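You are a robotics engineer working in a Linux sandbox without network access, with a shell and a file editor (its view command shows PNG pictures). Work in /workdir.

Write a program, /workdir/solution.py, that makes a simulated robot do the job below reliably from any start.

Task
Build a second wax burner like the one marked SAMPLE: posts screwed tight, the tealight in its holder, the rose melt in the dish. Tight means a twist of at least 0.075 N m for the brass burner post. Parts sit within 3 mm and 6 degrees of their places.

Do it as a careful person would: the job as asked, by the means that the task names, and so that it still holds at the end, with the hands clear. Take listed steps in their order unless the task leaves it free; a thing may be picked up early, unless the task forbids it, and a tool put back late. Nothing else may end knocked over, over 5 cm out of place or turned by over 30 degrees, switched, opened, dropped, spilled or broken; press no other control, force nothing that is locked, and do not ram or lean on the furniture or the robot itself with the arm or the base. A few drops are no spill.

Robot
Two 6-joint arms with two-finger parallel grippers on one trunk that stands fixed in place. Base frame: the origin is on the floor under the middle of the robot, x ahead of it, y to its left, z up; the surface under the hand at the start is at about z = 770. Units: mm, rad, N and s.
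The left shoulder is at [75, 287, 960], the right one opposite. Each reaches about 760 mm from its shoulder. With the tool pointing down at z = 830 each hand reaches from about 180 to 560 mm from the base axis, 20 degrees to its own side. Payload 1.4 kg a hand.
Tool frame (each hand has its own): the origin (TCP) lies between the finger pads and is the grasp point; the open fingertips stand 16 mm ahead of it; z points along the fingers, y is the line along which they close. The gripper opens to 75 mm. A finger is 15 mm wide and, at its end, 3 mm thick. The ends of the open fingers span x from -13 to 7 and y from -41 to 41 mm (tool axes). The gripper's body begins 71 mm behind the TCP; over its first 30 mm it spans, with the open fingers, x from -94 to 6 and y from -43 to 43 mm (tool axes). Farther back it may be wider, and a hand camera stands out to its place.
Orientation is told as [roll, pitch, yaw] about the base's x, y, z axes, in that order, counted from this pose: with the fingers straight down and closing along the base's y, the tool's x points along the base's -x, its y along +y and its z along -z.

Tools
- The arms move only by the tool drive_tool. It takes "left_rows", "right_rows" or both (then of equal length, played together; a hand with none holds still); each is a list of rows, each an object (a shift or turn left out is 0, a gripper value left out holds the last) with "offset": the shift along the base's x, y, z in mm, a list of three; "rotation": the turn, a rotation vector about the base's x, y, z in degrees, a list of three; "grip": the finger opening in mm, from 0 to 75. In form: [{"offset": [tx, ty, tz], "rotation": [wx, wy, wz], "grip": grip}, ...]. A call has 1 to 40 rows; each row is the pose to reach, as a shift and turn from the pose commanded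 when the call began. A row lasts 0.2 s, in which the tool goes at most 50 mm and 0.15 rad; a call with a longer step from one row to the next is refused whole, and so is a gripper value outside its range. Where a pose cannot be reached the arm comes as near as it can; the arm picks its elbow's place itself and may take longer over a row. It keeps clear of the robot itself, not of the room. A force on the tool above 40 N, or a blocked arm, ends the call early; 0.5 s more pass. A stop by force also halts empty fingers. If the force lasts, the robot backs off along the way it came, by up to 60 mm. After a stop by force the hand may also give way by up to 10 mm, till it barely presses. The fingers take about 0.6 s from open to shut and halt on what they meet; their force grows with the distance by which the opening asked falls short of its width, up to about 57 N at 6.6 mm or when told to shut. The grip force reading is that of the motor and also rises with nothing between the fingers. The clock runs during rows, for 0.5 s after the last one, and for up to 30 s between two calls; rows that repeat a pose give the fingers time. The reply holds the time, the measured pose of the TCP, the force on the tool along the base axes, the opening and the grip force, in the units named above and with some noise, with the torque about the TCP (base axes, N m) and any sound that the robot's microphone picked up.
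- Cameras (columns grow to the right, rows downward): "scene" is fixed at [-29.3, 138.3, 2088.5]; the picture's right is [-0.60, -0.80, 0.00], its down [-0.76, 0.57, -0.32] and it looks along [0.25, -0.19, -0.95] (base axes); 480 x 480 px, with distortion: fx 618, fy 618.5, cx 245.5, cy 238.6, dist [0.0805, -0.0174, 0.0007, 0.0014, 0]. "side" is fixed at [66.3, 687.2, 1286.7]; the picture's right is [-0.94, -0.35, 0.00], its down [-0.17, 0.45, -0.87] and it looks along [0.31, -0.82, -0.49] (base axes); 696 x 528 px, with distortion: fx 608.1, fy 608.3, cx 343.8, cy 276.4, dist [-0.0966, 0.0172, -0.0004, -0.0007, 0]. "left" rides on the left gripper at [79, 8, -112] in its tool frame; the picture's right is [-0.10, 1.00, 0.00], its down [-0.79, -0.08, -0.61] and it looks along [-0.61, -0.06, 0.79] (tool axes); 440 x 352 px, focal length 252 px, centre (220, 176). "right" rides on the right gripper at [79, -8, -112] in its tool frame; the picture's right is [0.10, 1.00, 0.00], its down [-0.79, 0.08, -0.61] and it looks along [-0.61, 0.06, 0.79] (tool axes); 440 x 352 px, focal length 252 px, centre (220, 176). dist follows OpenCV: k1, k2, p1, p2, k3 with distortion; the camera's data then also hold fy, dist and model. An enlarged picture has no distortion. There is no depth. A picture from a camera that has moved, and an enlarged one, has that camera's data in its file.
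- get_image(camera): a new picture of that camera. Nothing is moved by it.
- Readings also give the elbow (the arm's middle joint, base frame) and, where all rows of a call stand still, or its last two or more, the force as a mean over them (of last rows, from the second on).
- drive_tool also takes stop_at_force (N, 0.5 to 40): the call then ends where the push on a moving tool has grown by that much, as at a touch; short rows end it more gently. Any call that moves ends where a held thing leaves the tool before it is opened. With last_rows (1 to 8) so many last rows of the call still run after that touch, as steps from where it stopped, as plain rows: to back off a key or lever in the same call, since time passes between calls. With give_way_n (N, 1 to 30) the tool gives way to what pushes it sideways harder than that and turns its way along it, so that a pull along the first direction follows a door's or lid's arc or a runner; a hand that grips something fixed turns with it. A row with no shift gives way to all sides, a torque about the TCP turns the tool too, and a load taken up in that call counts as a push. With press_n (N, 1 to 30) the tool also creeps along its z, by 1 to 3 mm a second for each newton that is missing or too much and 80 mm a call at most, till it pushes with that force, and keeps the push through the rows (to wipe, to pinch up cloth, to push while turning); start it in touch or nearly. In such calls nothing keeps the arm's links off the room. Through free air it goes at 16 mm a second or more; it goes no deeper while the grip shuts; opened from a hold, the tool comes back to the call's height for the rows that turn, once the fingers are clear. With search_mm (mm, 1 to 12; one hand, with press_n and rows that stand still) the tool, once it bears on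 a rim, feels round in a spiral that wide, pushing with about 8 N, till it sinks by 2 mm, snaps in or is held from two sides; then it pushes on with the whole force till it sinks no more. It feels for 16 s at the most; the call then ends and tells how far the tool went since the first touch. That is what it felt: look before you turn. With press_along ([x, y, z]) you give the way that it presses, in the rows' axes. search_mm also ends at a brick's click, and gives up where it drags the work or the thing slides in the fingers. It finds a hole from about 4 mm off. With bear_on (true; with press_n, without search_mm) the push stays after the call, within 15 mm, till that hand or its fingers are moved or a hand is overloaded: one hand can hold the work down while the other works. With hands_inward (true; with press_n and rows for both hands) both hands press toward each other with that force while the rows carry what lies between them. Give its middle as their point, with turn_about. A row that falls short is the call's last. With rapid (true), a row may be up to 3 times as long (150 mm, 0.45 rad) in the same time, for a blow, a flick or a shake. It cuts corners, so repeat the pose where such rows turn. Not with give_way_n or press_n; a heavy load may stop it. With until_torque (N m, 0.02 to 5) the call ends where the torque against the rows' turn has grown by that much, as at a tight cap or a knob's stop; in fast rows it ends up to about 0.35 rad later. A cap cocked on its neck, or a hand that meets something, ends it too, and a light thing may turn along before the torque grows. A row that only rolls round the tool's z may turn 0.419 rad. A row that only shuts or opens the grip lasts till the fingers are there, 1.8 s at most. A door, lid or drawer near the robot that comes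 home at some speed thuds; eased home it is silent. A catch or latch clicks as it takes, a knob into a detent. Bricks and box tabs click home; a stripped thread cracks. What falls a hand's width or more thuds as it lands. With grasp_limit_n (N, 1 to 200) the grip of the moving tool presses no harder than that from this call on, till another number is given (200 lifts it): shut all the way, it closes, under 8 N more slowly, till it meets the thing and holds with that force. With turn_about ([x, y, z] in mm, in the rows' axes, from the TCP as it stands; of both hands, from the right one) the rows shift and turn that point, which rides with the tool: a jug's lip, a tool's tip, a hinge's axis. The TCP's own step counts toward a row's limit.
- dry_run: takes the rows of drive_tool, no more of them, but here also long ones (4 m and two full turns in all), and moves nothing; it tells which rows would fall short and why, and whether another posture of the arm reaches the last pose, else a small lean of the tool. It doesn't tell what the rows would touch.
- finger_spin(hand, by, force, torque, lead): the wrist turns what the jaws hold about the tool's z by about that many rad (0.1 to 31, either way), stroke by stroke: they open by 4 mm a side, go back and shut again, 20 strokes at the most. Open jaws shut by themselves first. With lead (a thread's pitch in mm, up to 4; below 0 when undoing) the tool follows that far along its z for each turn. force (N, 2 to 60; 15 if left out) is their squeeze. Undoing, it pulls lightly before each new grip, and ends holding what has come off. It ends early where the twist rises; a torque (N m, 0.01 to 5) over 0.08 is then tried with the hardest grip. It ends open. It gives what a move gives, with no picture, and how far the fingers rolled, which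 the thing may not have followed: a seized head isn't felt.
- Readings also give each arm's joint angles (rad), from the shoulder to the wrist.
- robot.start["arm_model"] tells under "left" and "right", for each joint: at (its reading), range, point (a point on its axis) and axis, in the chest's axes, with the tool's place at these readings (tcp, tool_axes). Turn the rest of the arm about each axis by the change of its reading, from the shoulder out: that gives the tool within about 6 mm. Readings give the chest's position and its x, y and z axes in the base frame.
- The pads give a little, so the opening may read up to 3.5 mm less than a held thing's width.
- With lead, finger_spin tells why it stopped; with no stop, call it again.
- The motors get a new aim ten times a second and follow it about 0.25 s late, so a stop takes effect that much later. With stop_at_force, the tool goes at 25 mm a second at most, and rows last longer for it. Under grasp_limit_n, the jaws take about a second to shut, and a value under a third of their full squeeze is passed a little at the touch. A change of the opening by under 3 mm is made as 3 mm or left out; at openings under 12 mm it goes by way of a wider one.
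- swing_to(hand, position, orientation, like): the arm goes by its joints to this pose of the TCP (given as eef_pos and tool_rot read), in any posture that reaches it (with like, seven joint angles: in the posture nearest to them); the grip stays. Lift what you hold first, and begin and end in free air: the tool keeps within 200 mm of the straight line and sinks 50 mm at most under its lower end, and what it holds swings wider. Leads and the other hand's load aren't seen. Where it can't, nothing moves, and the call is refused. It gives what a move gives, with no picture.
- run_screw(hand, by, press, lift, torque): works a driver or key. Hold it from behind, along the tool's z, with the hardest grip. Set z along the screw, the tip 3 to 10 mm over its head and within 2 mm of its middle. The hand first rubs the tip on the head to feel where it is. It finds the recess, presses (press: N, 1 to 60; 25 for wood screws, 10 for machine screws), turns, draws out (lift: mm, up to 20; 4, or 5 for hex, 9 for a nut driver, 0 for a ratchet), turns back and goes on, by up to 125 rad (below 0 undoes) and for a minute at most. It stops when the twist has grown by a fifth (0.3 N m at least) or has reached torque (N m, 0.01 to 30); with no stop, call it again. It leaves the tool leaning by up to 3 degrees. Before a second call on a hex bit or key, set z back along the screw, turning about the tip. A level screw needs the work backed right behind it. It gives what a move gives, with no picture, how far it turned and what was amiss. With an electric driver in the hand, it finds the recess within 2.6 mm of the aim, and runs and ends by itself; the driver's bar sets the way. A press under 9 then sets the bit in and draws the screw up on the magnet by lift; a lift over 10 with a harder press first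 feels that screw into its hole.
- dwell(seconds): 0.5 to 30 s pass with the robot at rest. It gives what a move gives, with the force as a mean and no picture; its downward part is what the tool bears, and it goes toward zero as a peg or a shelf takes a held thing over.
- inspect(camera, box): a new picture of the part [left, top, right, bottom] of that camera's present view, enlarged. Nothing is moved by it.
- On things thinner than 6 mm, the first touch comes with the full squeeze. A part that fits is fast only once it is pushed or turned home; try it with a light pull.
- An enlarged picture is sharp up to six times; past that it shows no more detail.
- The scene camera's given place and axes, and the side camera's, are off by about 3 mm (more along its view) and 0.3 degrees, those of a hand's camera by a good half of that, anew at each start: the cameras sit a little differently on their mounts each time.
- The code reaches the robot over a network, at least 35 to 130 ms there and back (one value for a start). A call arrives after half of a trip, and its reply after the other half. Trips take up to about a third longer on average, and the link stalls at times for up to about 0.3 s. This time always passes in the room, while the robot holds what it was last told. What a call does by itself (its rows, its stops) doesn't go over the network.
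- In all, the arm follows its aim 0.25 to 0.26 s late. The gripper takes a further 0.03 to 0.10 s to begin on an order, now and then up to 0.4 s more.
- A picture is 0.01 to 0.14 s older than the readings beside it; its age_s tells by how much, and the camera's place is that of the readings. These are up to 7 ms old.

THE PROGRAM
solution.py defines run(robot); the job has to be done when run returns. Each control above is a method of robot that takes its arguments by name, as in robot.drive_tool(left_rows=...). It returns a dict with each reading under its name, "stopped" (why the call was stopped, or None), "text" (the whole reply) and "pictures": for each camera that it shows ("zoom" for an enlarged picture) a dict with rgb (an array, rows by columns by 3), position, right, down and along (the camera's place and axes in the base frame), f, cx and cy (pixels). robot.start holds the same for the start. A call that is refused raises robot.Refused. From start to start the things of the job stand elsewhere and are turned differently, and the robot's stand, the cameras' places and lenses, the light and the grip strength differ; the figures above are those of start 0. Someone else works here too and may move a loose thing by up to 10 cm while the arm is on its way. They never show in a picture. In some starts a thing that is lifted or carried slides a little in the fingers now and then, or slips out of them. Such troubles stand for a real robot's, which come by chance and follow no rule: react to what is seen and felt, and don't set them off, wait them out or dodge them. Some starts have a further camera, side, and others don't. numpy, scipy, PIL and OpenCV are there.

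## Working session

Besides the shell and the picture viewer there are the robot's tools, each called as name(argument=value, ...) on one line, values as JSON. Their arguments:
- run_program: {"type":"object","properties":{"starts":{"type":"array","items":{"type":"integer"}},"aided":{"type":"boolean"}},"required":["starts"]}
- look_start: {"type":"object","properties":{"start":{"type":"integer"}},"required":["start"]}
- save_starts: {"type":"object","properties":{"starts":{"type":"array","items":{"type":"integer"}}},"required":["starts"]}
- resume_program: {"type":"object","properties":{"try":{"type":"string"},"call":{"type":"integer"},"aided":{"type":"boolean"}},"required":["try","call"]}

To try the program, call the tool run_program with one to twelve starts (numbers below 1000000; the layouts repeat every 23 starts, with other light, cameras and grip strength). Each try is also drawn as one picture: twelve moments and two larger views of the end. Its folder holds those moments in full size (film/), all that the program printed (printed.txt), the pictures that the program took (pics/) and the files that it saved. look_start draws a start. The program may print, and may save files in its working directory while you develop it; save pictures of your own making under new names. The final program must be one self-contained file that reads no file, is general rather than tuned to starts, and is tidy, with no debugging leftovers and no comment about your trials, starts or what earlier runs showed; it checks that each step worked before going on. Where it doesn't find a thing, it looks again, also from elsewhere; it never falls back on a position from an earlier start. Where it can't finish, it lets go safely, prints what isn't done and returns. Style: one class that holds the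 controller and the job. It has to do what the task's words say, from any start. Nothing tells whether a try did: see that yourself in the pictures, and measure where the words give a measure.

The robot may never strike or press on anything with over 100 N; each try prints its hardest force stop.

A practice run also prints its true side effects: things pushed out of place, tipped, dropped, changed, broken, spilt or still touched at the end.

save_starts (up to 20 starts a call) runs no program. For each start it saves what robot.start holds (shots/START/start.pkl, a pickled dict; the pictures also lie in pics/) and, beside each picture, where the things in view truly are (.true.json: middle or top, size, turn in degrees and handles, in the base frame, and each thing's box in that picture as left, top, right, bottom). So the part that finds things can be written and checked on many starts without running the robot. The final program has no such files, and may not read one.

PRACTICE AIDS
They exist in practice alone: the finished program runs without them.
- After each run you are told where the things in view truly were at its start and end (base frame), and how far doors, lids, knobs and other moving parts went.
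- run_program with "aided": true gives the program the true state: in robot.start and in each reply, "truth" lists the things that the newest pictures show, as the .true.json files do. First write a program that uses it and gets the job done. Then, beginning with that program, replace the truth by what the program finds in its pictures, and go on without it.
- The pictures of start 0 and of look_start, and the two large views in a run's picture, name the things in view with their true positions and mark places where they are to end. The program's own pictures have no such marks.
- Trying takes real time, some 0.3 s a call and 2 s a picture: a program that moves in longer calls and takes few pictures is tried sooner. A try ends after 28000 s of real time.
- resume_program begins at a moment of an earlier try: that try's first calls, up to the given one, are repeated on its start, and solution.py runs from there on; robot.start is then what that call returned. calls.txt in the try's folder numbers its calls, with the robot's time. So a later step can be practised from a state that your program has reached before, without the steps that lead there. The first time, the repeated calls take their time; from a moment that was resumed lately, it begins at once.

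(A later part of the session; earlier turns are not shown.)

View /workdir/dev/t.png

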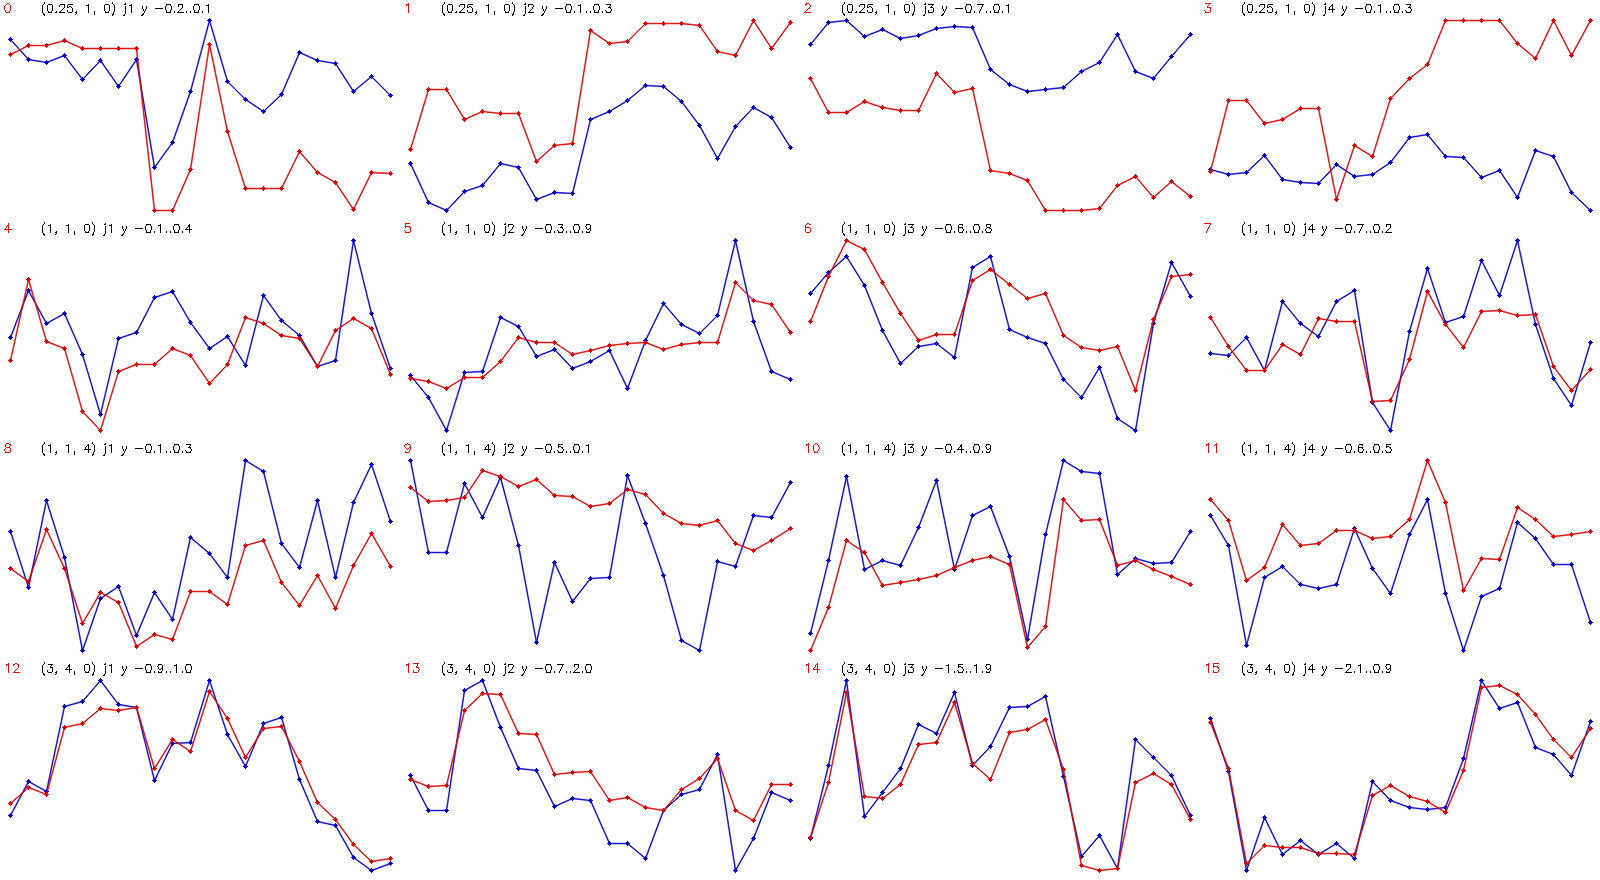

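```bash
cd /workdir && wc -l src/* && cat src/a_geometry.py src/b_vision.py
```

```text
  194 src/a_geometry.py
  346 src/b_vision.py
  245 src/c_motion.py
  229 src/d_finding.py
  177 src/e_planning.py
  261 src/f_job.py
 1452 total
"""Builds a wax burner like the sample: posts, tealight, ring, dish and rose melt.

Lengths are in mm. A pose is a 4 x 4 matrix. A stance is a hand's pose written as
(x, y, z, heading, tilt, bank), the angles in degrees; a positive tilt points the
fingers forward along the heading. A part's pose has its origin in the middle of its foot.
"""
from itertools import product
from types import SimpleNamespace as Record

import cv2
import numpy as np
from scipy.ndimage import binary_fill_holes
from scipy.optimize import least_squares
from scipy.spatial.transform import Rotation

TABLE = 770.0
SIDES = {'left': 1, 'right': -1}
DOWN = np.diag([-1.0, 1.0, -1.0])


class Trouble(Exception):
    """A step that did not work out."""


# ---------------------------------------------------------------- poses

def pose(place=(0, 0, 0), turn=(0, 0, 0)):
    """The pose with this origin and this rotation vector or matrix."""
    turn = np.asarray(turn, float)
    result = np.eye(4)
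    result[:3, :3] = turn if turn.ndim == 2 else cv2.Rodrigues(turn)[0]
    result[:3, 3] = place
    return result


def upright(x, y, z=TABLE, yaw=0.0):
    return pose((x, y, z), (0, 0, np.radians(yaw)))


def inverse(frame):
    return pose(-frame[:3, :3].T @ frame[:3, 3], frame[:3, :3].T)


def carry(frame, points):
    return np.asarray(points, float) @ frame[:3, :3].T + frame[:3, 3]


def twist(frame):
    """A pose as six numbers: its origin and its rotation vector."""
    return np.r_[frame[:3, 3], Rotation.from_matrix(frame[:3, :3]).as_rotvec()]


def yaw_of(frame):
    return np.degrees(np.arctan2(frame[1, 0], frame[0, 0]))


def lean_of(frame):
    return np.degrees(np.arccos(np.clip(frame[2, 2], -1, 1)))


def wrap(angle, period=360):
    return (angle + period / 2) % period - period / 2


def unit(heading):
    return np.stack([np.cos(np.radians(heading)), np.sin(np.radians(heading)), 0 * np.asarray(heading)], -1)


def gap(one, other):
    """The level distance between two poses."""
    return np.linalg.norm(one[:2, 3] - other[:2, 3])


def frames(stances):
    stances = np.asarray(stances, float)
    flat = stances.reshape(-1, 6)
    result = np.tile(np.eye(4), (len(flat), 1, 1))
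    result[:, :3, :3] = Rotation.from_euler('ZYX', flat[:, 3:] * [1, -1, 1], degrees=True).as_matrix() @ DOWN
    result[:, :3, 3] = flat[:, :3]
    return result.reshape(stances.shape[:-1] + (4, 4))


def stance_of(frame):
    return np.r_[frame[:3, 3], Rotation.from_matrix(frame[:3, :3] @ DOWN).as_euler('ZYX', degrees=True) * [1, -1, 1]]


def shifted(stance, shift):
    return stance + np.r_[shift, 0, 0, 0]


def between(stances, step, turn):
    """Stances along the line through the given ones, at most so many mm and degrees apart."""
    result = []
    for one, other in zip(stances, stances[1:]):
        way = other - one
        count = int(max(np.linalg.norm(way[:3]) / step, np.linalg.norm(way[3:]) / turn)) + 1
        result.extend(one + way * (i + 1) / count for i in range(count))
    return np.array(result)


# ---------------------------------------------------------------- the arm

UPPER_ARM, FOREARM, BEND, WRIST_LINK = 264.0, np.hypot(245, 60), np.arctan2(60, 245), 74.0
WRIST = np.array([-44.0, 0.0, -166.3])
JOINT_LOW = np.array([-2.0, -1.5, 0.52, -1.52, -1.4, -2.03])
JOINT_HIGH = np.array([2.0, 2.0, 2.8, 1.52, 1.4, 2.03])


def solve_arm(side, tools):
    """Joint angles for tool poses (NaN out of reach), and balls (x, y, z, r) round the arm."""
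    axes = tools[:, :3, :3]
    shoulder = np.array([60.0, 300.0 * side, 960.0])
    wrist = tools[:, :3, 3] + axes @ WRIST
    azimuth = np.arctan2(wrist[:, 1] - shoulder[1], wrist[:, 0] - shoulder[0])
    ahead, across = unit(np.degrees(azimuth)), unit(np.degrees(azimuth) + 90)
    sway = np.sum(axes[:, :, 2] * across, 1)
    link = axes[:, :, 2] - across * sway[:, None]
    link /= np.linalg.norm(link, axis=1, keepdims=True)
    outward = np.cross(link, across)
    knuckle = wrist - WRIST_LINK * link
    far, high = np.sum((knuckle - shoulder) * ahead, 1) - 20, knuckle[:, 2] - shoulder[2]
    span = np.hypot(far, high)
    with np.errstate(invalid='ignore'):
        upper = np.arctan2(high, far) + np.arccos((UPPER_ARM ** 2 + span ** 2 - FOREARM ** 2) / (2 * UPPER_ARM * span))
    fore = np.arctan2(high - UPPER_ARM * np.sin(upper), far - UPPER_ARM * np.cos(upper)) - BEND
    angles = np.c_[azimuth, np.pi / 2 - upper, upper - fore, fore - np.arctan2(link[:, 2], np.sum(link * ahead, 1)),
                   np.arcsin(sway), np.arctan2(-np.sum(axes[:, :, 1] * outward, 1), -np.sum(axes[:, :, 0] * outward, 1))]
    elbow = shoulder + ahead * (20 + UPPER_ARM * np.cos(upper))[:, None] + np.outer(UPPER_ARM * np.sin(upper), [0, 0, 1])
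    balls = [(knuckle + 18 * across, 36), (knuckle - 18 * across, 36), (wrist + 60 * outward, 39), (wrist, 34),
             ((wrist + knuckle) / 2 + 45 * outward, 30)]
    balls += [(knuckle + (elbow - knuckle) * share, 38) for share in (0.2, 0.4, 0.7)]
    return angles, np.stack([np.c_[middle, np.full(len(tools), radius)] for middle, radius in balls], 1)


def tool_at(side, angles):
    return (pose((60, 300 * side, 960), (0, 0, angles[0])) @ pose((20, 0, 0), (0, angles[1], 0))
            @ pose((0, 0, UPPER_ARM), (0, angles[2] - np.pi / 2, 0)) @ pose((245, 0, 60), (0, angles[3] - np.pi / 2, 0))
            @ pose((0, 0, -WRIST_LINK), (angles[4], 0, 0)) @ pose(turn=(0, 0, angles[5])) @ pose(WRIST, DOWN))


def sag(angles):
    """How far the joints give under the arm's own weight."""
    _, lift, elbow, pitch, sway, _ = angles.T
    none = 0 * lift
    return np.radians([none, 0.53 * np.sin(lift), none, 0.83 * np.sin(lift + elbow + pitch), -0.64 * np.sin(sway), none]).T


def stand(side, errors):
    """An arm's errors are six joint offsets, then a shift and a lean of its shoulder; this gives the latter as a pose."""
    shoulder = np.array([60.0, 300.0 * side, 960.0])
    return pose(shoulder + errors[6:9], (*errors[9:], 0)) @ pose(-shoulder)


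def true_tool(side, angles, errors):
    return stand(side, errors) @ tool_at(side, angles + errors[:6] + sag(angles))


# A finger is a flat web; for each depth along the tool's z: its back edge's x and its thickness.
WEB = [(16, -6, 3), (5, -15, 5), (-7, -26, 8), (-20, -37, 12), (-35, -50, 16), (-46, -72, 19), (-56, -94, 20),
       (-68, -94, 20)]


def finger_points(opening):
    return np.array([(x, side * (opening / 2 + out), z) for side in (1, -1) for z, back, thick in WEB
                     for x in np.linspace(6, back, 2 + (6 - back) // 18) for out in (0, thick)])


def hand_balls(opening):
    """Balls (x, y, z, r) in the tool's frame that stand for the fingers, the gripper and its camera."""
    body = [(x, y, -71, 0) for x in np.linspace(6, -94, 7) for y in np.linspace(-43, 43, 6)]
    body += [(x, y, -92, 20) for x in (-14, -74) for y in (-24, 24)] + [(-44, 0, -120, 34)]
    camera = [(79, 0, -112, 24), (48, 0, -120, 12), (22, 0, -126, 12)]
    fingers = finger_points(opening)
    return np.vstack([np.c_[fingers, np.zeros(len(fingers))], body, camera])


def prism(frame, top, radius=0.0, half=(0, 0), bottom=0.0):
    """An obstacle: an upright box with rounded sides, as a row of numbers."""
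    return [*frame[:2, 3], np.radians(yaw_of(frame)), *half, radius, bottom, top]


def distances(balls, prisms):
    """For each set of balls, the least distance to any of the obstacles."""
    x, y, z, radius = np.moveaxis(balls.astype(np.float32), -1, 0)
    least = np.full(len(balls), 99.0)
    for px, py, yaw, half_x, half_y, rounding, bottom, top in np.array(prisms, np.float32):
        along = np.abs((x - px) * np.cos(yaw) + (y - py) * np.sin(yaw)) - half_x
        across = np.abs((y - py) * np.cos(yaw) - (x - px) * np.sin(yaw)) - half_y
        level = np.hypot(along.clip(0), across.clip(0)) + np.maximum(along, across).clip(None, 0) - rounding
        high = np.maximum(z - top, bottom - z)
        apart = np.hypot(level.clip(0), high.clip(0)) + np.maximum(level, high).clip(None, 0)
        least = np.minimum(least, (apart - radius).min(1))
    return least


# ---------------------------------------------------------------- the parts

def shape(radius, height, rims=(), walls=(), lines=(), solids=(), paint=(), around=(), ragged=False):
    """What a thing looks like, in its own frame.

    rims: circles (x, y, z, r); walls: upright cylinders (x, y, r, low, high); lines: pairs of points;
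    solids: tubes (x, y, inner r, r, low, high) that hide what is behind them;
    paint: pairs of a tone and points that have it; around: points that lack the first tone;
    ragged: only its silhouette counts, and that roughly.
    """
    return Record(radius=radius, height=height, rims=list(rims), walls=list(walls), lines=list(lines),
                  solids=list(solids), paint=list(paint), around=np.array(around, float), ragged=ragged)


def circle(radius, z, count=12, x=0.0, y=0.0):
    return [x, y, z] + radius * unit(np.linspace(0, 360, count, endpoint=False))


def circles(*rings):
    return np.vstack([circle(*ring) for ring in rings])


def box(xs, ys, zs):
    return np.array(list(product(xs, ys, zs)), float)


def loop(*corners):
    return list(zip(corners, corners[1:] + corners[:1]))


def joined(model, additions):
    """A shape together with others, each given with its upright pose in the first one's frame."""
    result = shape(**vars(model))
    for other, frame in additions:
        def moved(x, y):
            return carry(frame, (x, y, 0))[:2]

        lift = frame[2, 3]
        result.rims += [(*moved(x, y), z + lift, radius) for x, y, z, radius in other.rims if not other.ragged]
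        result.walls += [(*moved(x, y), radius, low + lift, high + lift) for x, y, radius, low, high in other.walls]
        result.solids += [(*moved(x, y), *radii, low + lift, high + lift) for x, y, *radii, low, high in other.solids]
        result.paint += [(tone, carry(frame, points)) for tone, points in other.paint]
        result.height = max(result.height, other.height + lift)
    return result


# Mean and spread of (brightness, red over green, green over blue), as logarithms relative to the counter's wood.
TONES = {
    'slate': ((-0.55, -0.20, -0.29), (0.28, 0.06, 0.08)),
    'teal': ((-0.45, -0.80, -0.28), (0.45, 0.25, 0.12)),
    'white': ((0.35, -0.18, -0.24), (0.17, 0.06, 0.07)),
    'wax': ((-0.50, 0.29, 0.38), (0.40, 0.09, 0.14)),
    'brass': ((-0.55, 0.20, 0.70), (0.35, 0.08, 0.17)),
    'walnut': ((-0.60, 0.13, 0.03), (0.22, 0.05, 0.09)),
    'pale': ((0.05, 0.02, 0.09), (0.25, 0.05, 0.06)),
}
STUDS = circle(46, 0, 3)[:, :2]
SHAPES = {
    'base': shape(64, 29, rims=[(0, 0, 19, 64), (0, 0, 1.5, 64), (0, 0, 19.4, 25.6)],
                  walls=[(x, y, 2.85, 21.5, 28) for x, y in STUDS],
                  solids=[(0, 0, 26, 64, 1.5, 19)] + [(x, y, 0, 2.85, 20, 28.5) for x, y in STUDS],
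                  paint=[('slate', circles((58, 20), (64, 9), (33, 20, 8), (10, 18, 4)))], around=circle(80, 10)),
    'holder': shape(24, 14, rims=[(0, 0, 13.8, 23.9), (0, 0, 14, 21), (0, 0, 0.3, 23.8)],
                    solids=[(0, 0, 21, 23.8, 0.3, 13.8), (0, 0, 0, 23.8, 0.3, 5)],
                    paint=[('teal', circles((22, 14), (24, 7), (10, 14, 6)))], around=circles((33, 7), (30, 17))),
    'tealight': shape(19, 16, rims=[(0, 0, 16.1, 18.95), (0, 0, 0, 18.9)], walls=[(0, 0, 18.9, 2, 14)], solids=[(0, 0, 0, 18.9, 0, 16)],
                      paint=[('white', circles((14, 16), (7, 16, 6)))], around=circle(28, 18)),
    'post': shape(7.5, 96, rims=[(0, 0, 84.5, 7.5), (0, 0, 0.3, 7.5)], walls=[(0, 0, 7.5, 2, 83), (0, 0, 3.3, 86, 91)],
                  solids=[(0, 0, 0, 7.5, 0.3, 84.5), (0, 0, 0, 3.3, 84, 93)],
                  paint=[('brass', np.vstack([circle(7.5, z, 5) for z in range(8, 80, 14)]))]),
    'ring': shape(60, 11, rims=[(0, 0, 11, 59.9), (0, 0, 0.3, 59.9), (0, 0, 11, 29.45), (0, 0, 0.3, 27.45)]
                  + [(x, y, 11, 4.3) for x, y in STUDS], solids=[(0, 0, 29.4, 59.9, 0.3, 11), (0, 0, 27.45, 59.9, 0.3, 9)],
                  paint=[('pale', circles((55, 11), (35, 11, 8)))]),
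    'dish': shape(31.5, 24, rims=[(0, 0, 24, 31.25), (0, 0, 24, 28.15), (0, 0, 12.1, 30.9), (0, 0, 0, 22)],
                  solids=[(0, 0, 28.15, 30.9, 12.1, 24), (0, 0, 0, 22, 0, 4), (0, 0, 24, 26, 6, 12.1)],
                  paint=[('teal', circles((29.5, 24), (31, 16), (16, 24, 6)))], around=circle(41, 20)),
    'rose': shape(17, 34, rims=[(0, 0, 0, 14.5), (0, 0, 10, 15.8), (0, 0, 21, 16.4), (0, 0, 28, 13.2), (0, 0, 33.5, 6)],
                  solids=[(0, 0, 0, 13, 1, 26)], ragged=True,
                  paint=[('wax', circles((14.3, 5, 8), (14.3, 18, 8), (8, 28, 6)))], around=circle(27, 18)),
    'block': shape(90, 22, lines=loop((-85, -30, 22), (85, -30, 22), (85, 30, 22), (-85, 30, 22)),
                   solids=[(x, 0, 9.4, 30, 0, 22) for x in (-55, 0, 55)],
                   paint=[('walnut', box((-76, -40, -20, 20, 40, 76), (-22, 0, 22), [22]))]),
    'stud': shape(3, 29, walls=[(0, 0, 2.85, 21.5, 28)], rims=[(0, 0, 29, 2.6)], solids=[(0, 0, 0, 2.85, 20, 28.5)]),
    'hole': shape(4.5, 11, rims=[(0, 0, 11, 4.3)]),
    'fingers': shape(0, 0, lines=[[(x, side * y, z) for x, y, z in line] for side in (1, -1) for line in (
        ((-10.6, 37.5, 10), (-34.4, 37.5, -25)), ((6, 40.7, 10), (6, 43.9, -8)), ((6, 45.4, -14), (6, 57.1, -42)))]),
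}
# Where each part belongs: the part that carries it, and the height of its foot there.
SEATS = {'holder': ('base', 16.0), 'post': ('base', 20.0), 'tealight': ('holder', 5.0), 'ring': ('base', 105.0),
         'dish': ('ring', -1.0), 'rose': ('dish', 3.0)}
THREAD, PITCH = 4.0, 1.0
# How each part is handled. opening: of the fingers before they take it; width: between them; force: their squeeze;
# heights: above its foot, where they may take it; tilts: of the hand; stages: the heights above its seat at
# which the hand looks and corrects on the way down; drop: the one at which it lets go. The first choices are the best.
HANDLING = {kind: Record(**dict(zip(('opening', 'width', 'force', 'heights', 'tilts', 'stages', 'drop'), values)))
            for kind, values in {
                'holder': (68, 48, 18, (7.5,), (20, 10, 30, 0, 40), (40, 10), -0.5),
                'post': (36, 15, 30, (60, 78, 42), (20, 10, 30, 0, 40, 50), (35, 14), THREAD - 1),
                'tealight': (58, 38, 6, (10.5,), (3, 15, 28, 40), (112, 50, 15), 1.0),
                'ring': (50, 32.5, 25, (3.7,), (20, 10, 30, 0, 40), (38, 16), -0.5),
                'dish': (75, 62, 18, (16,), (20, 10, 30, 0, 40), (40, 14), 0.0),
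                'rose': (54, 31, 6, (14,), (15, 5, 25, 35), (45, 12), 0.0),
                'stud': (24, 5.7, 57, (3.5,), (30, 20, 40, 10), (), 0.0)}.items()}
LIFT = {'post': 24}
RELEASE = 9
TURNS = np.arange(0, 360, 10)
CRAMPED, ROOMY = 3.0, 16.0
FOOTPRINTS = {'block': (85, 30), 'sample': (80, 70)}
BLOCK_HOLES = [upright(x, 0, 6) for x in (-55, 0, 55)]
SHAPES['sample'] = joined(shape(105, 151, paint=[('white', box([-72], (-38, -12, 12, 38), (12, 34)))]), [
    (SHAPES['base'], upright(11, 0, 6)), (SHAPES['holder'], upright(11, 0, 22)), (SHAPES['ring'], upright(11, 0, 111)),
    (SHAPES['dish'], upright(11, 0, 110)), *[(SHAPES['post'], upright(11 + x, y, 26)) for x, y in STUDS]])


def outline(model, eye):
    """Points on a shape's edges as seen from eye, and the edges' directions there."""
    points, ways = [], []
    for x, y, z, radius in model.rims:
        count = 48 if model.ragged else max(14, int(1.6 * radius))
        points.append(circle(radius, z, count, x, y))
        ways.append(np.cross([0, 0, 1], circle(1, 0, count)))
    lines = list(model.lines)
    for (x, y, radius, low, high), side in product(model.walls, (1, -1)):
        away = max(np.hypot(eye[0] - x, eye[1] - y), radius)
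        foot = [x, y, 0] + radius * unit(np.degrees(np.arctan2(eye[1] - y, eye[0] - x) + side * np.arccos(radius / away)))
        lines.append((foot + [0, 0, low], foot + [0, 0, high]))
    for one, other in np.array(lines, float):
        length = np.linalg.norm(other - one)
        points.append(np.linspace(one, other, int(np.clip(length / 2.5, 5, 40))))
        ways.append(np.tile((other - one) / length, (len(points[-1]), 1)))
    points, ways = np.vstack(points), np.vstack(ways)
    if model.ragged:
        rays = (points - eye) @ np.linalg.svd([eye])[2].T
        outer = np.sort(cv2.convexHull(np.float32(rays[:, 1:] / rays[:, :1]) * 100, returnPoints=False).ravel())
        return points[outer], ways[outer]
    return points, ways


def hidden(points, eye, things):
    """Which points lie behind one of the things, each a shape and its pose."""
    result = np.zeros(points.shape[:-1], bool)
    for model, frame in things:
        local = carry(inverse(frame), points)
        ray = carry(inverse(frame), eye) - local
        rise = np.where(np.abs(ray[..., 2]) < 1e-6, 1e-6, ray[..., 2])
        for x, y, inner, outer, low, high in model.solids:
            ends = np.sort([(low + 0.15 - local[..., 2]) / rise, (high - 0.15 - local[..., 2]) / rise], 0).clip(0, 1)
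            start, way = local[..., :2] - [x, y], ray[..., :2]
            nearest = np.clip(-np.sum(start * way, -1) / np.sum(way * way, -1), *ends)
            spans = np.linalg.norm(start + np.stack([*ends, nearest])[..., None] * way, axis=-1)
            result |= (ends[1] > ends[0]) & (spans[2] < outer - 0.15) & (spans[:2].max(0) > inner + 0.15)
    return result


# ---------------------------------------------------------------- pictures

def project(view, points):
    """Array coordinates (column, row) of points given in the base frame."""
    local = carry(view.inward, points)
    return view.centre + view.focal * local[..., :2] / np.maximum(local[..., 2:], 1.0)


def sample(image, pixels):
    """An image's values at these array coordinates; zero outside."""
    count = pixels.size // 2
    rows = np.zeros((count // 1000 + 1, 1000, 2), np.float32)
    rows.reshape(-1, 2)[:count] = pixels.reshape(-1, 2)
    values = cv2.remap(image, rows, None, cv2.INTER_LINEAR)
    return values.reshape(rows.size // 2, -1)[:count].reshape(pixels.shape[:-1] + image.shape[2:])


def make_view(picture, camera, tool, opening):
    """A picture with its camera's pose, its tones, and the pixels that the fingers leave free."""
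    colours = cv2.GaussianBlur(picture['rgb'].astype(np.float32) / 255, (0, 0), 0.7)
    view = Record(lab=cv2.cvtColor(colours, cv2.COLOR_RGB2LAB), camera=camera, inward=inverse(camera),
                  focal=picture['f'], centre=np.array([picture['cx'], picture['cy']]) - 0.5,
                  free=np.zeros(colours.shape[:2], np.float32), tones={})
    view.free[2:-2, 2:-2] = 1
    pieces = [[(x, side * (opening / 2 + out), z + 1.5) for z, back, thick in pair for x in (8, back - 2)
               for out in (-1.5, thick + 3)] for side in (1, -1) for pair in zip(WEB, WEB[1:])]
    for piece in pieces + [list(product((8, -94), (-55, 55), (-54, -90)))]:
        cv2.fillConvexPoly(view.free, cv2.convexHull(project(view, carry(tool, piece)).astype(np.int32)), 0)
    view.logs = np.log(colours + 0.03) @ np.float32([[0.3, 1, 0], [0.5, -1, 1], [0.2, 0, -1]])
    return view


def wood_tone(view):
    logs = view.logs[view.free > 0]
    woody = (logs[:, 1] > 0.08) & (logs[:, 2] > 0.08)
    return np.median(logs[woody] if woody.any() else logs, 0)


def toned(view, tone):
    """How much each pixel has this tone, from 0 to 1."""
    if tone not in view.tones:
        mean, spread = np.float32(TONES[tone])
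        view.tones[tone] = view.free / (1 + (np.sum(((view.logs - view.wood - mean) / spread) ** 2, -1) / 4) ** 3)
    return view.tones[tone]


def pixels_per_mm(view, frame):
    return view.focal / max(carry(view.inward, frame[:3, 3])[2], 50)


def contrasts(view, model, frame):
    """The image in which to look for a shape's edges."""
    if not model.ragged:
        return view.lab
    brush = cv2.getStructuringElement(cv2.MORPH_ELLIPSE, (2 * int(2 * pixels_per_mm(view, frame)) + 1,) * 2)
    blob = cv2.morphologyEx(np.uint8(toned(view, model.paint[0][0]) > 0.25), cv2.MORPH_CLOSE, brush)
    return cv2.GaussianBlur(np.dstack([20 * binary_fill_holes(blob).astype(np.float32)] * 3), (0, 0), 1)


def edge_normals(view, points, ways):
    pixels = project(view, points)
    along = project(view, points + 0.1 * ways) - pixels
    return pixels, along[..., ::-1] * [1, -1] / (np.linalg.norm(along, axis=-1, keepdims=True) + 1e-9)


def paint_scores(view, model, frame, shifts, others=()):
    """For each shift of a shape, how well the picture's tones bear it out, from 0 to 1."""
    def share(tone, points, covers):
        """The share of the points in view that have the tone; a few unseen ones count against it."""
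        points = carry(frame, points)
        points = points[~hidden(points, view.camera[:3, 3], covers)]
        if not len(points):
            return np.full(len(shifts), 0.5)
        pixels = project(view, points + shifts[:, None])
        return sample(toned(view, tone), pixels).mean(1) / sample(view.free, pixels).mean(1).clip(0.6)

    score = np.mean([share(tone, points, [(model, frame), *others]) for tone, points in model.paint], 0)
    return score * (1 - share(model.paint[0][0], model.around, [])) ** 2 if len(model.around) else score


def edge_scores(view, model, frame, shifts, slack, others=()):
    """For each shift of a shape, how well the picture's edges bear it out, from 0 to 1."""
    eye = view.camera[:3, 3]
    points, ways = outline(model, carry(inverse(frame), eye))
    points, ways = carry(frame, points), ways @ frame[:3, :3].T
    shown = ~hidden(points, eye, [(model, frame)])
    points = points[shown] + shifts[:, None]
    pixels, normals = edge_normals(view, points, ways[shown])
    blur = max(0.6, slack * pixels_per_mm(view, frame))
    soft = cv2.GaussianBlur(contrasts(view, model, frame), (0, 0), blur)
    strength = np.linalg.norm(sample(soft, pixels + blur * normals) - sample(soft, pixels - blur * normals), axis=-1)
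    shown = (sample(view.free, pixels) > 0.99) & ~hidden(points, eye, others)
    return np.mean(np.where(shown, strength / (strength + 8), 0.12), 1)


def grid(half_x, half_y, step):
    xs, ys = (step * np.arange(-round(half / step), round(half / step) + 1) for half in (half_x, half_y))
    return np.array([(x, y, 0) for x in xs for y in ys], float)


def likely_poses(view, model, guesses, shifts, others=(), count=3):
    """The poses, among all shifts of all guesses, at which a shape is most likely; the best come first."""
    scores = np.array([paint_scores(view, model, guess, shifts, others) for guess in guesses])
    if model.paint[0][0] == 'pale':
        tops = shape(0, 0, rims=[rim for rim in model.rims if rim[:3] == (0, 0, 11)])
        scores = np.sqrt(scores) * 1.6 * np.array([edge_scores(view, tops, guess, shifts, 1.6, others) for guess in guesses])
    places = np.array([guess[:3, 3] + shifts for guess in guesses])
    result = []
    while len(result) < count and scores.max() > 0.3:
        which, shift = np.unravel_index(np.argmax(scores), scores.shape)
        result.append(pose(shifts[shift]) @ guesses[which])
        scores[np.linalg.norm(places - places[which, shift], axis=2) < max(15, model.radius / 2)] = 0
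    return result


def slide(view, model, frame, shifts, others=()):
    """The pose shifted to where the picture's edges and tones bear a shape out best."""
    scores = edge_scores(view, model, frame, shifts, 0.9, others) * (0.3 + paint_scores(view, model, frame, shifts, others))
    return pose(shifts[np.argmax(scores)]) @ frame


def turn_to_marks(view, marks, frame, others=()):
    """The pose turned so that its three marks (studs, posts or holes) lie where the picture shows them."""
    shifts = circle(46, 0, 360) @ frame[:3, :3].T
    total = sum(np.roll(edge_scores(view, mark, frame, shifts, 0.5, others), -120 * i) for i, mark in enumerate(marks))
    turns = wrap(np.arange(360))
    return frame @ upright(0, 0, 0, turns[np.argmax(total * (1 - np.abs(turns) / 2000))])


def fit(view, model, guess, spread, others=(), reach=2.5):
    """Moves a shape from its guessed pose onto the picture's edges.

    spread: how far the guess may be off along and about its own axes (mm, degrees).
    Gives the pose, the share of the edge points in view that match, and the share that is in view.
    """
    stiffness = np.diag(1 / np.r_[spread[:3], np.radians(spread[3:])] ** 2)
    frame, scale, eye = guess, pixels_per_mm(view, guess), view.camera[:3, 3]
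    image, least = contrasts(view, model, guess), max(1.5, (2.5 if model.ragged else 0.6) * scale)
    for width in np.geomspace(max(reach * scale, least), least, 6):
        points, ways = outline(model, carry(inverse(frame), eye))
        world = carry(frame, points)
        pixels, normals = edge_normals(view, world, ways @ frame[:3, :3].T)
        facing = ~hidden(world, eye, [(model, frame)])
        shown = facing & (sample(view.free, pixels) > 0.99) & ~hidden(world, eye, others)
        if shown.sum() < 10:
            return Record(pose=guess, match=0.0, shown=0.0, doubt=np.eye(6))
        points, normals = points[shown], normals[shown]
        found, trust = seek_edges(image, pixels[shown], normals, width)
        for noise in np.maximum(width / np.array([2, 3, 5, 7]), least / 5):
            nudged = [frame] + [frame @ pose(step[:3], step[3:]) for step in 1e-4 * np.eye(6)]
            misses = np.array([np.sum((project(view, carry(one, points)) - found) * normals, 1) for one in nudged])
            slopes, miss = (misses[1:] - misses[0]) / 1e-4, misses[0]
            weighed = slopes * trust / (noise ** 2 + miss ** 2) / 4
            step = np.linalg.solve(weighed @ slopes.T + stiffness, -weighed @ miss - stiffness @ twist(inverse(guess) @ frame))
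            frame = frame @ pose(step[:3], step[3:])
    return Record(pose=frame, match=np.mean(trust * (np.abs(miss) < 0.45 * least)), shown=shown.sum() / facing.sum(),
                  doubt=np.linalg.inv(weighed @ slopes.T + 1e-3 * stiffness))


def seek_edges(image, pixels, normals, width):
    """For each point the best edge within so many pixels along its normal, and how far to trust it."""
    offsets, blur = np.linspace(-width, width, 25), max(0.7, width / 8)
    spots = pixels[:, None] + normals[:, None] * offsets[:, None]
    across, along = blur * normals[:, None], normals[:, None, ::-1] * [blur, -blur]
    change = sum(side * sample(image, spots + side * across + step * along) for side in (1, -1) for step in (-1.5, 0, 1.5))
    profile = np.linalg.norm(change, axis=2) / 3
    middle = profile[:, 1:-1]
    merit = (middle >= profile[:, :-2]) * (middle > profile[:, 2:]) * middle / (middle + 8)
    best = np.argmax(merit * np.exp(-0.7 * (offsets[1:-1] / width) ** 2), 1)
    before, peak, after = (profile[np.arange(len(best)), best + i] for i in range(3))
    shift = offsets[best + 1] + width / 24 * ((before - after) / np.minimum(before - 2 * peak + after, -1e-6)).clip(-1, 1)
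    return pixels + normals * shift[:, None], np.clip(peak / 5, 0, 1) ** 2 * (merit.max(1) > 0)


def examine(view, model, guesses, shifts, spread, others=(), marks=None):
    """Finds a shape in a view; gives the best fit with a score from 0 to 1, or None."""
    best = None
    for frame in likely_poses(view, model, guesses, shifts, others):
        ray = frame[:3, 3] - view.camera[:3, 3]
        depths = np.outer(np.arange(-(spread[2] // 5), spread[2] // 5 + 1), 10 * ray / np.linalg.norm(ray))
        frame = slide(view, model, frame, np.vstack([grid(12, 12, 1.5) + depth for depth in depths]), others)
        if marks:
            frame = fit(view, model, frame, [*spread[:5], 0.1], others, 2.5 + spread[3] / 2).pose
            frame = turn_to_marks(view, marks, frame, others)
        seen = fit(view, model, frame, spread, others, 2.5 + (0 if marks else spread[5] / 2))
        paint = paint_scores(view, model, seen.pose, np.zeros((1, 3)), others)[0]
        seen.score = seen.match * min(1, paint / 0.45) * min(1, seen.shown / 0.4)
        if best is None or seen.score > best.score:
            best = seen
    return best
```

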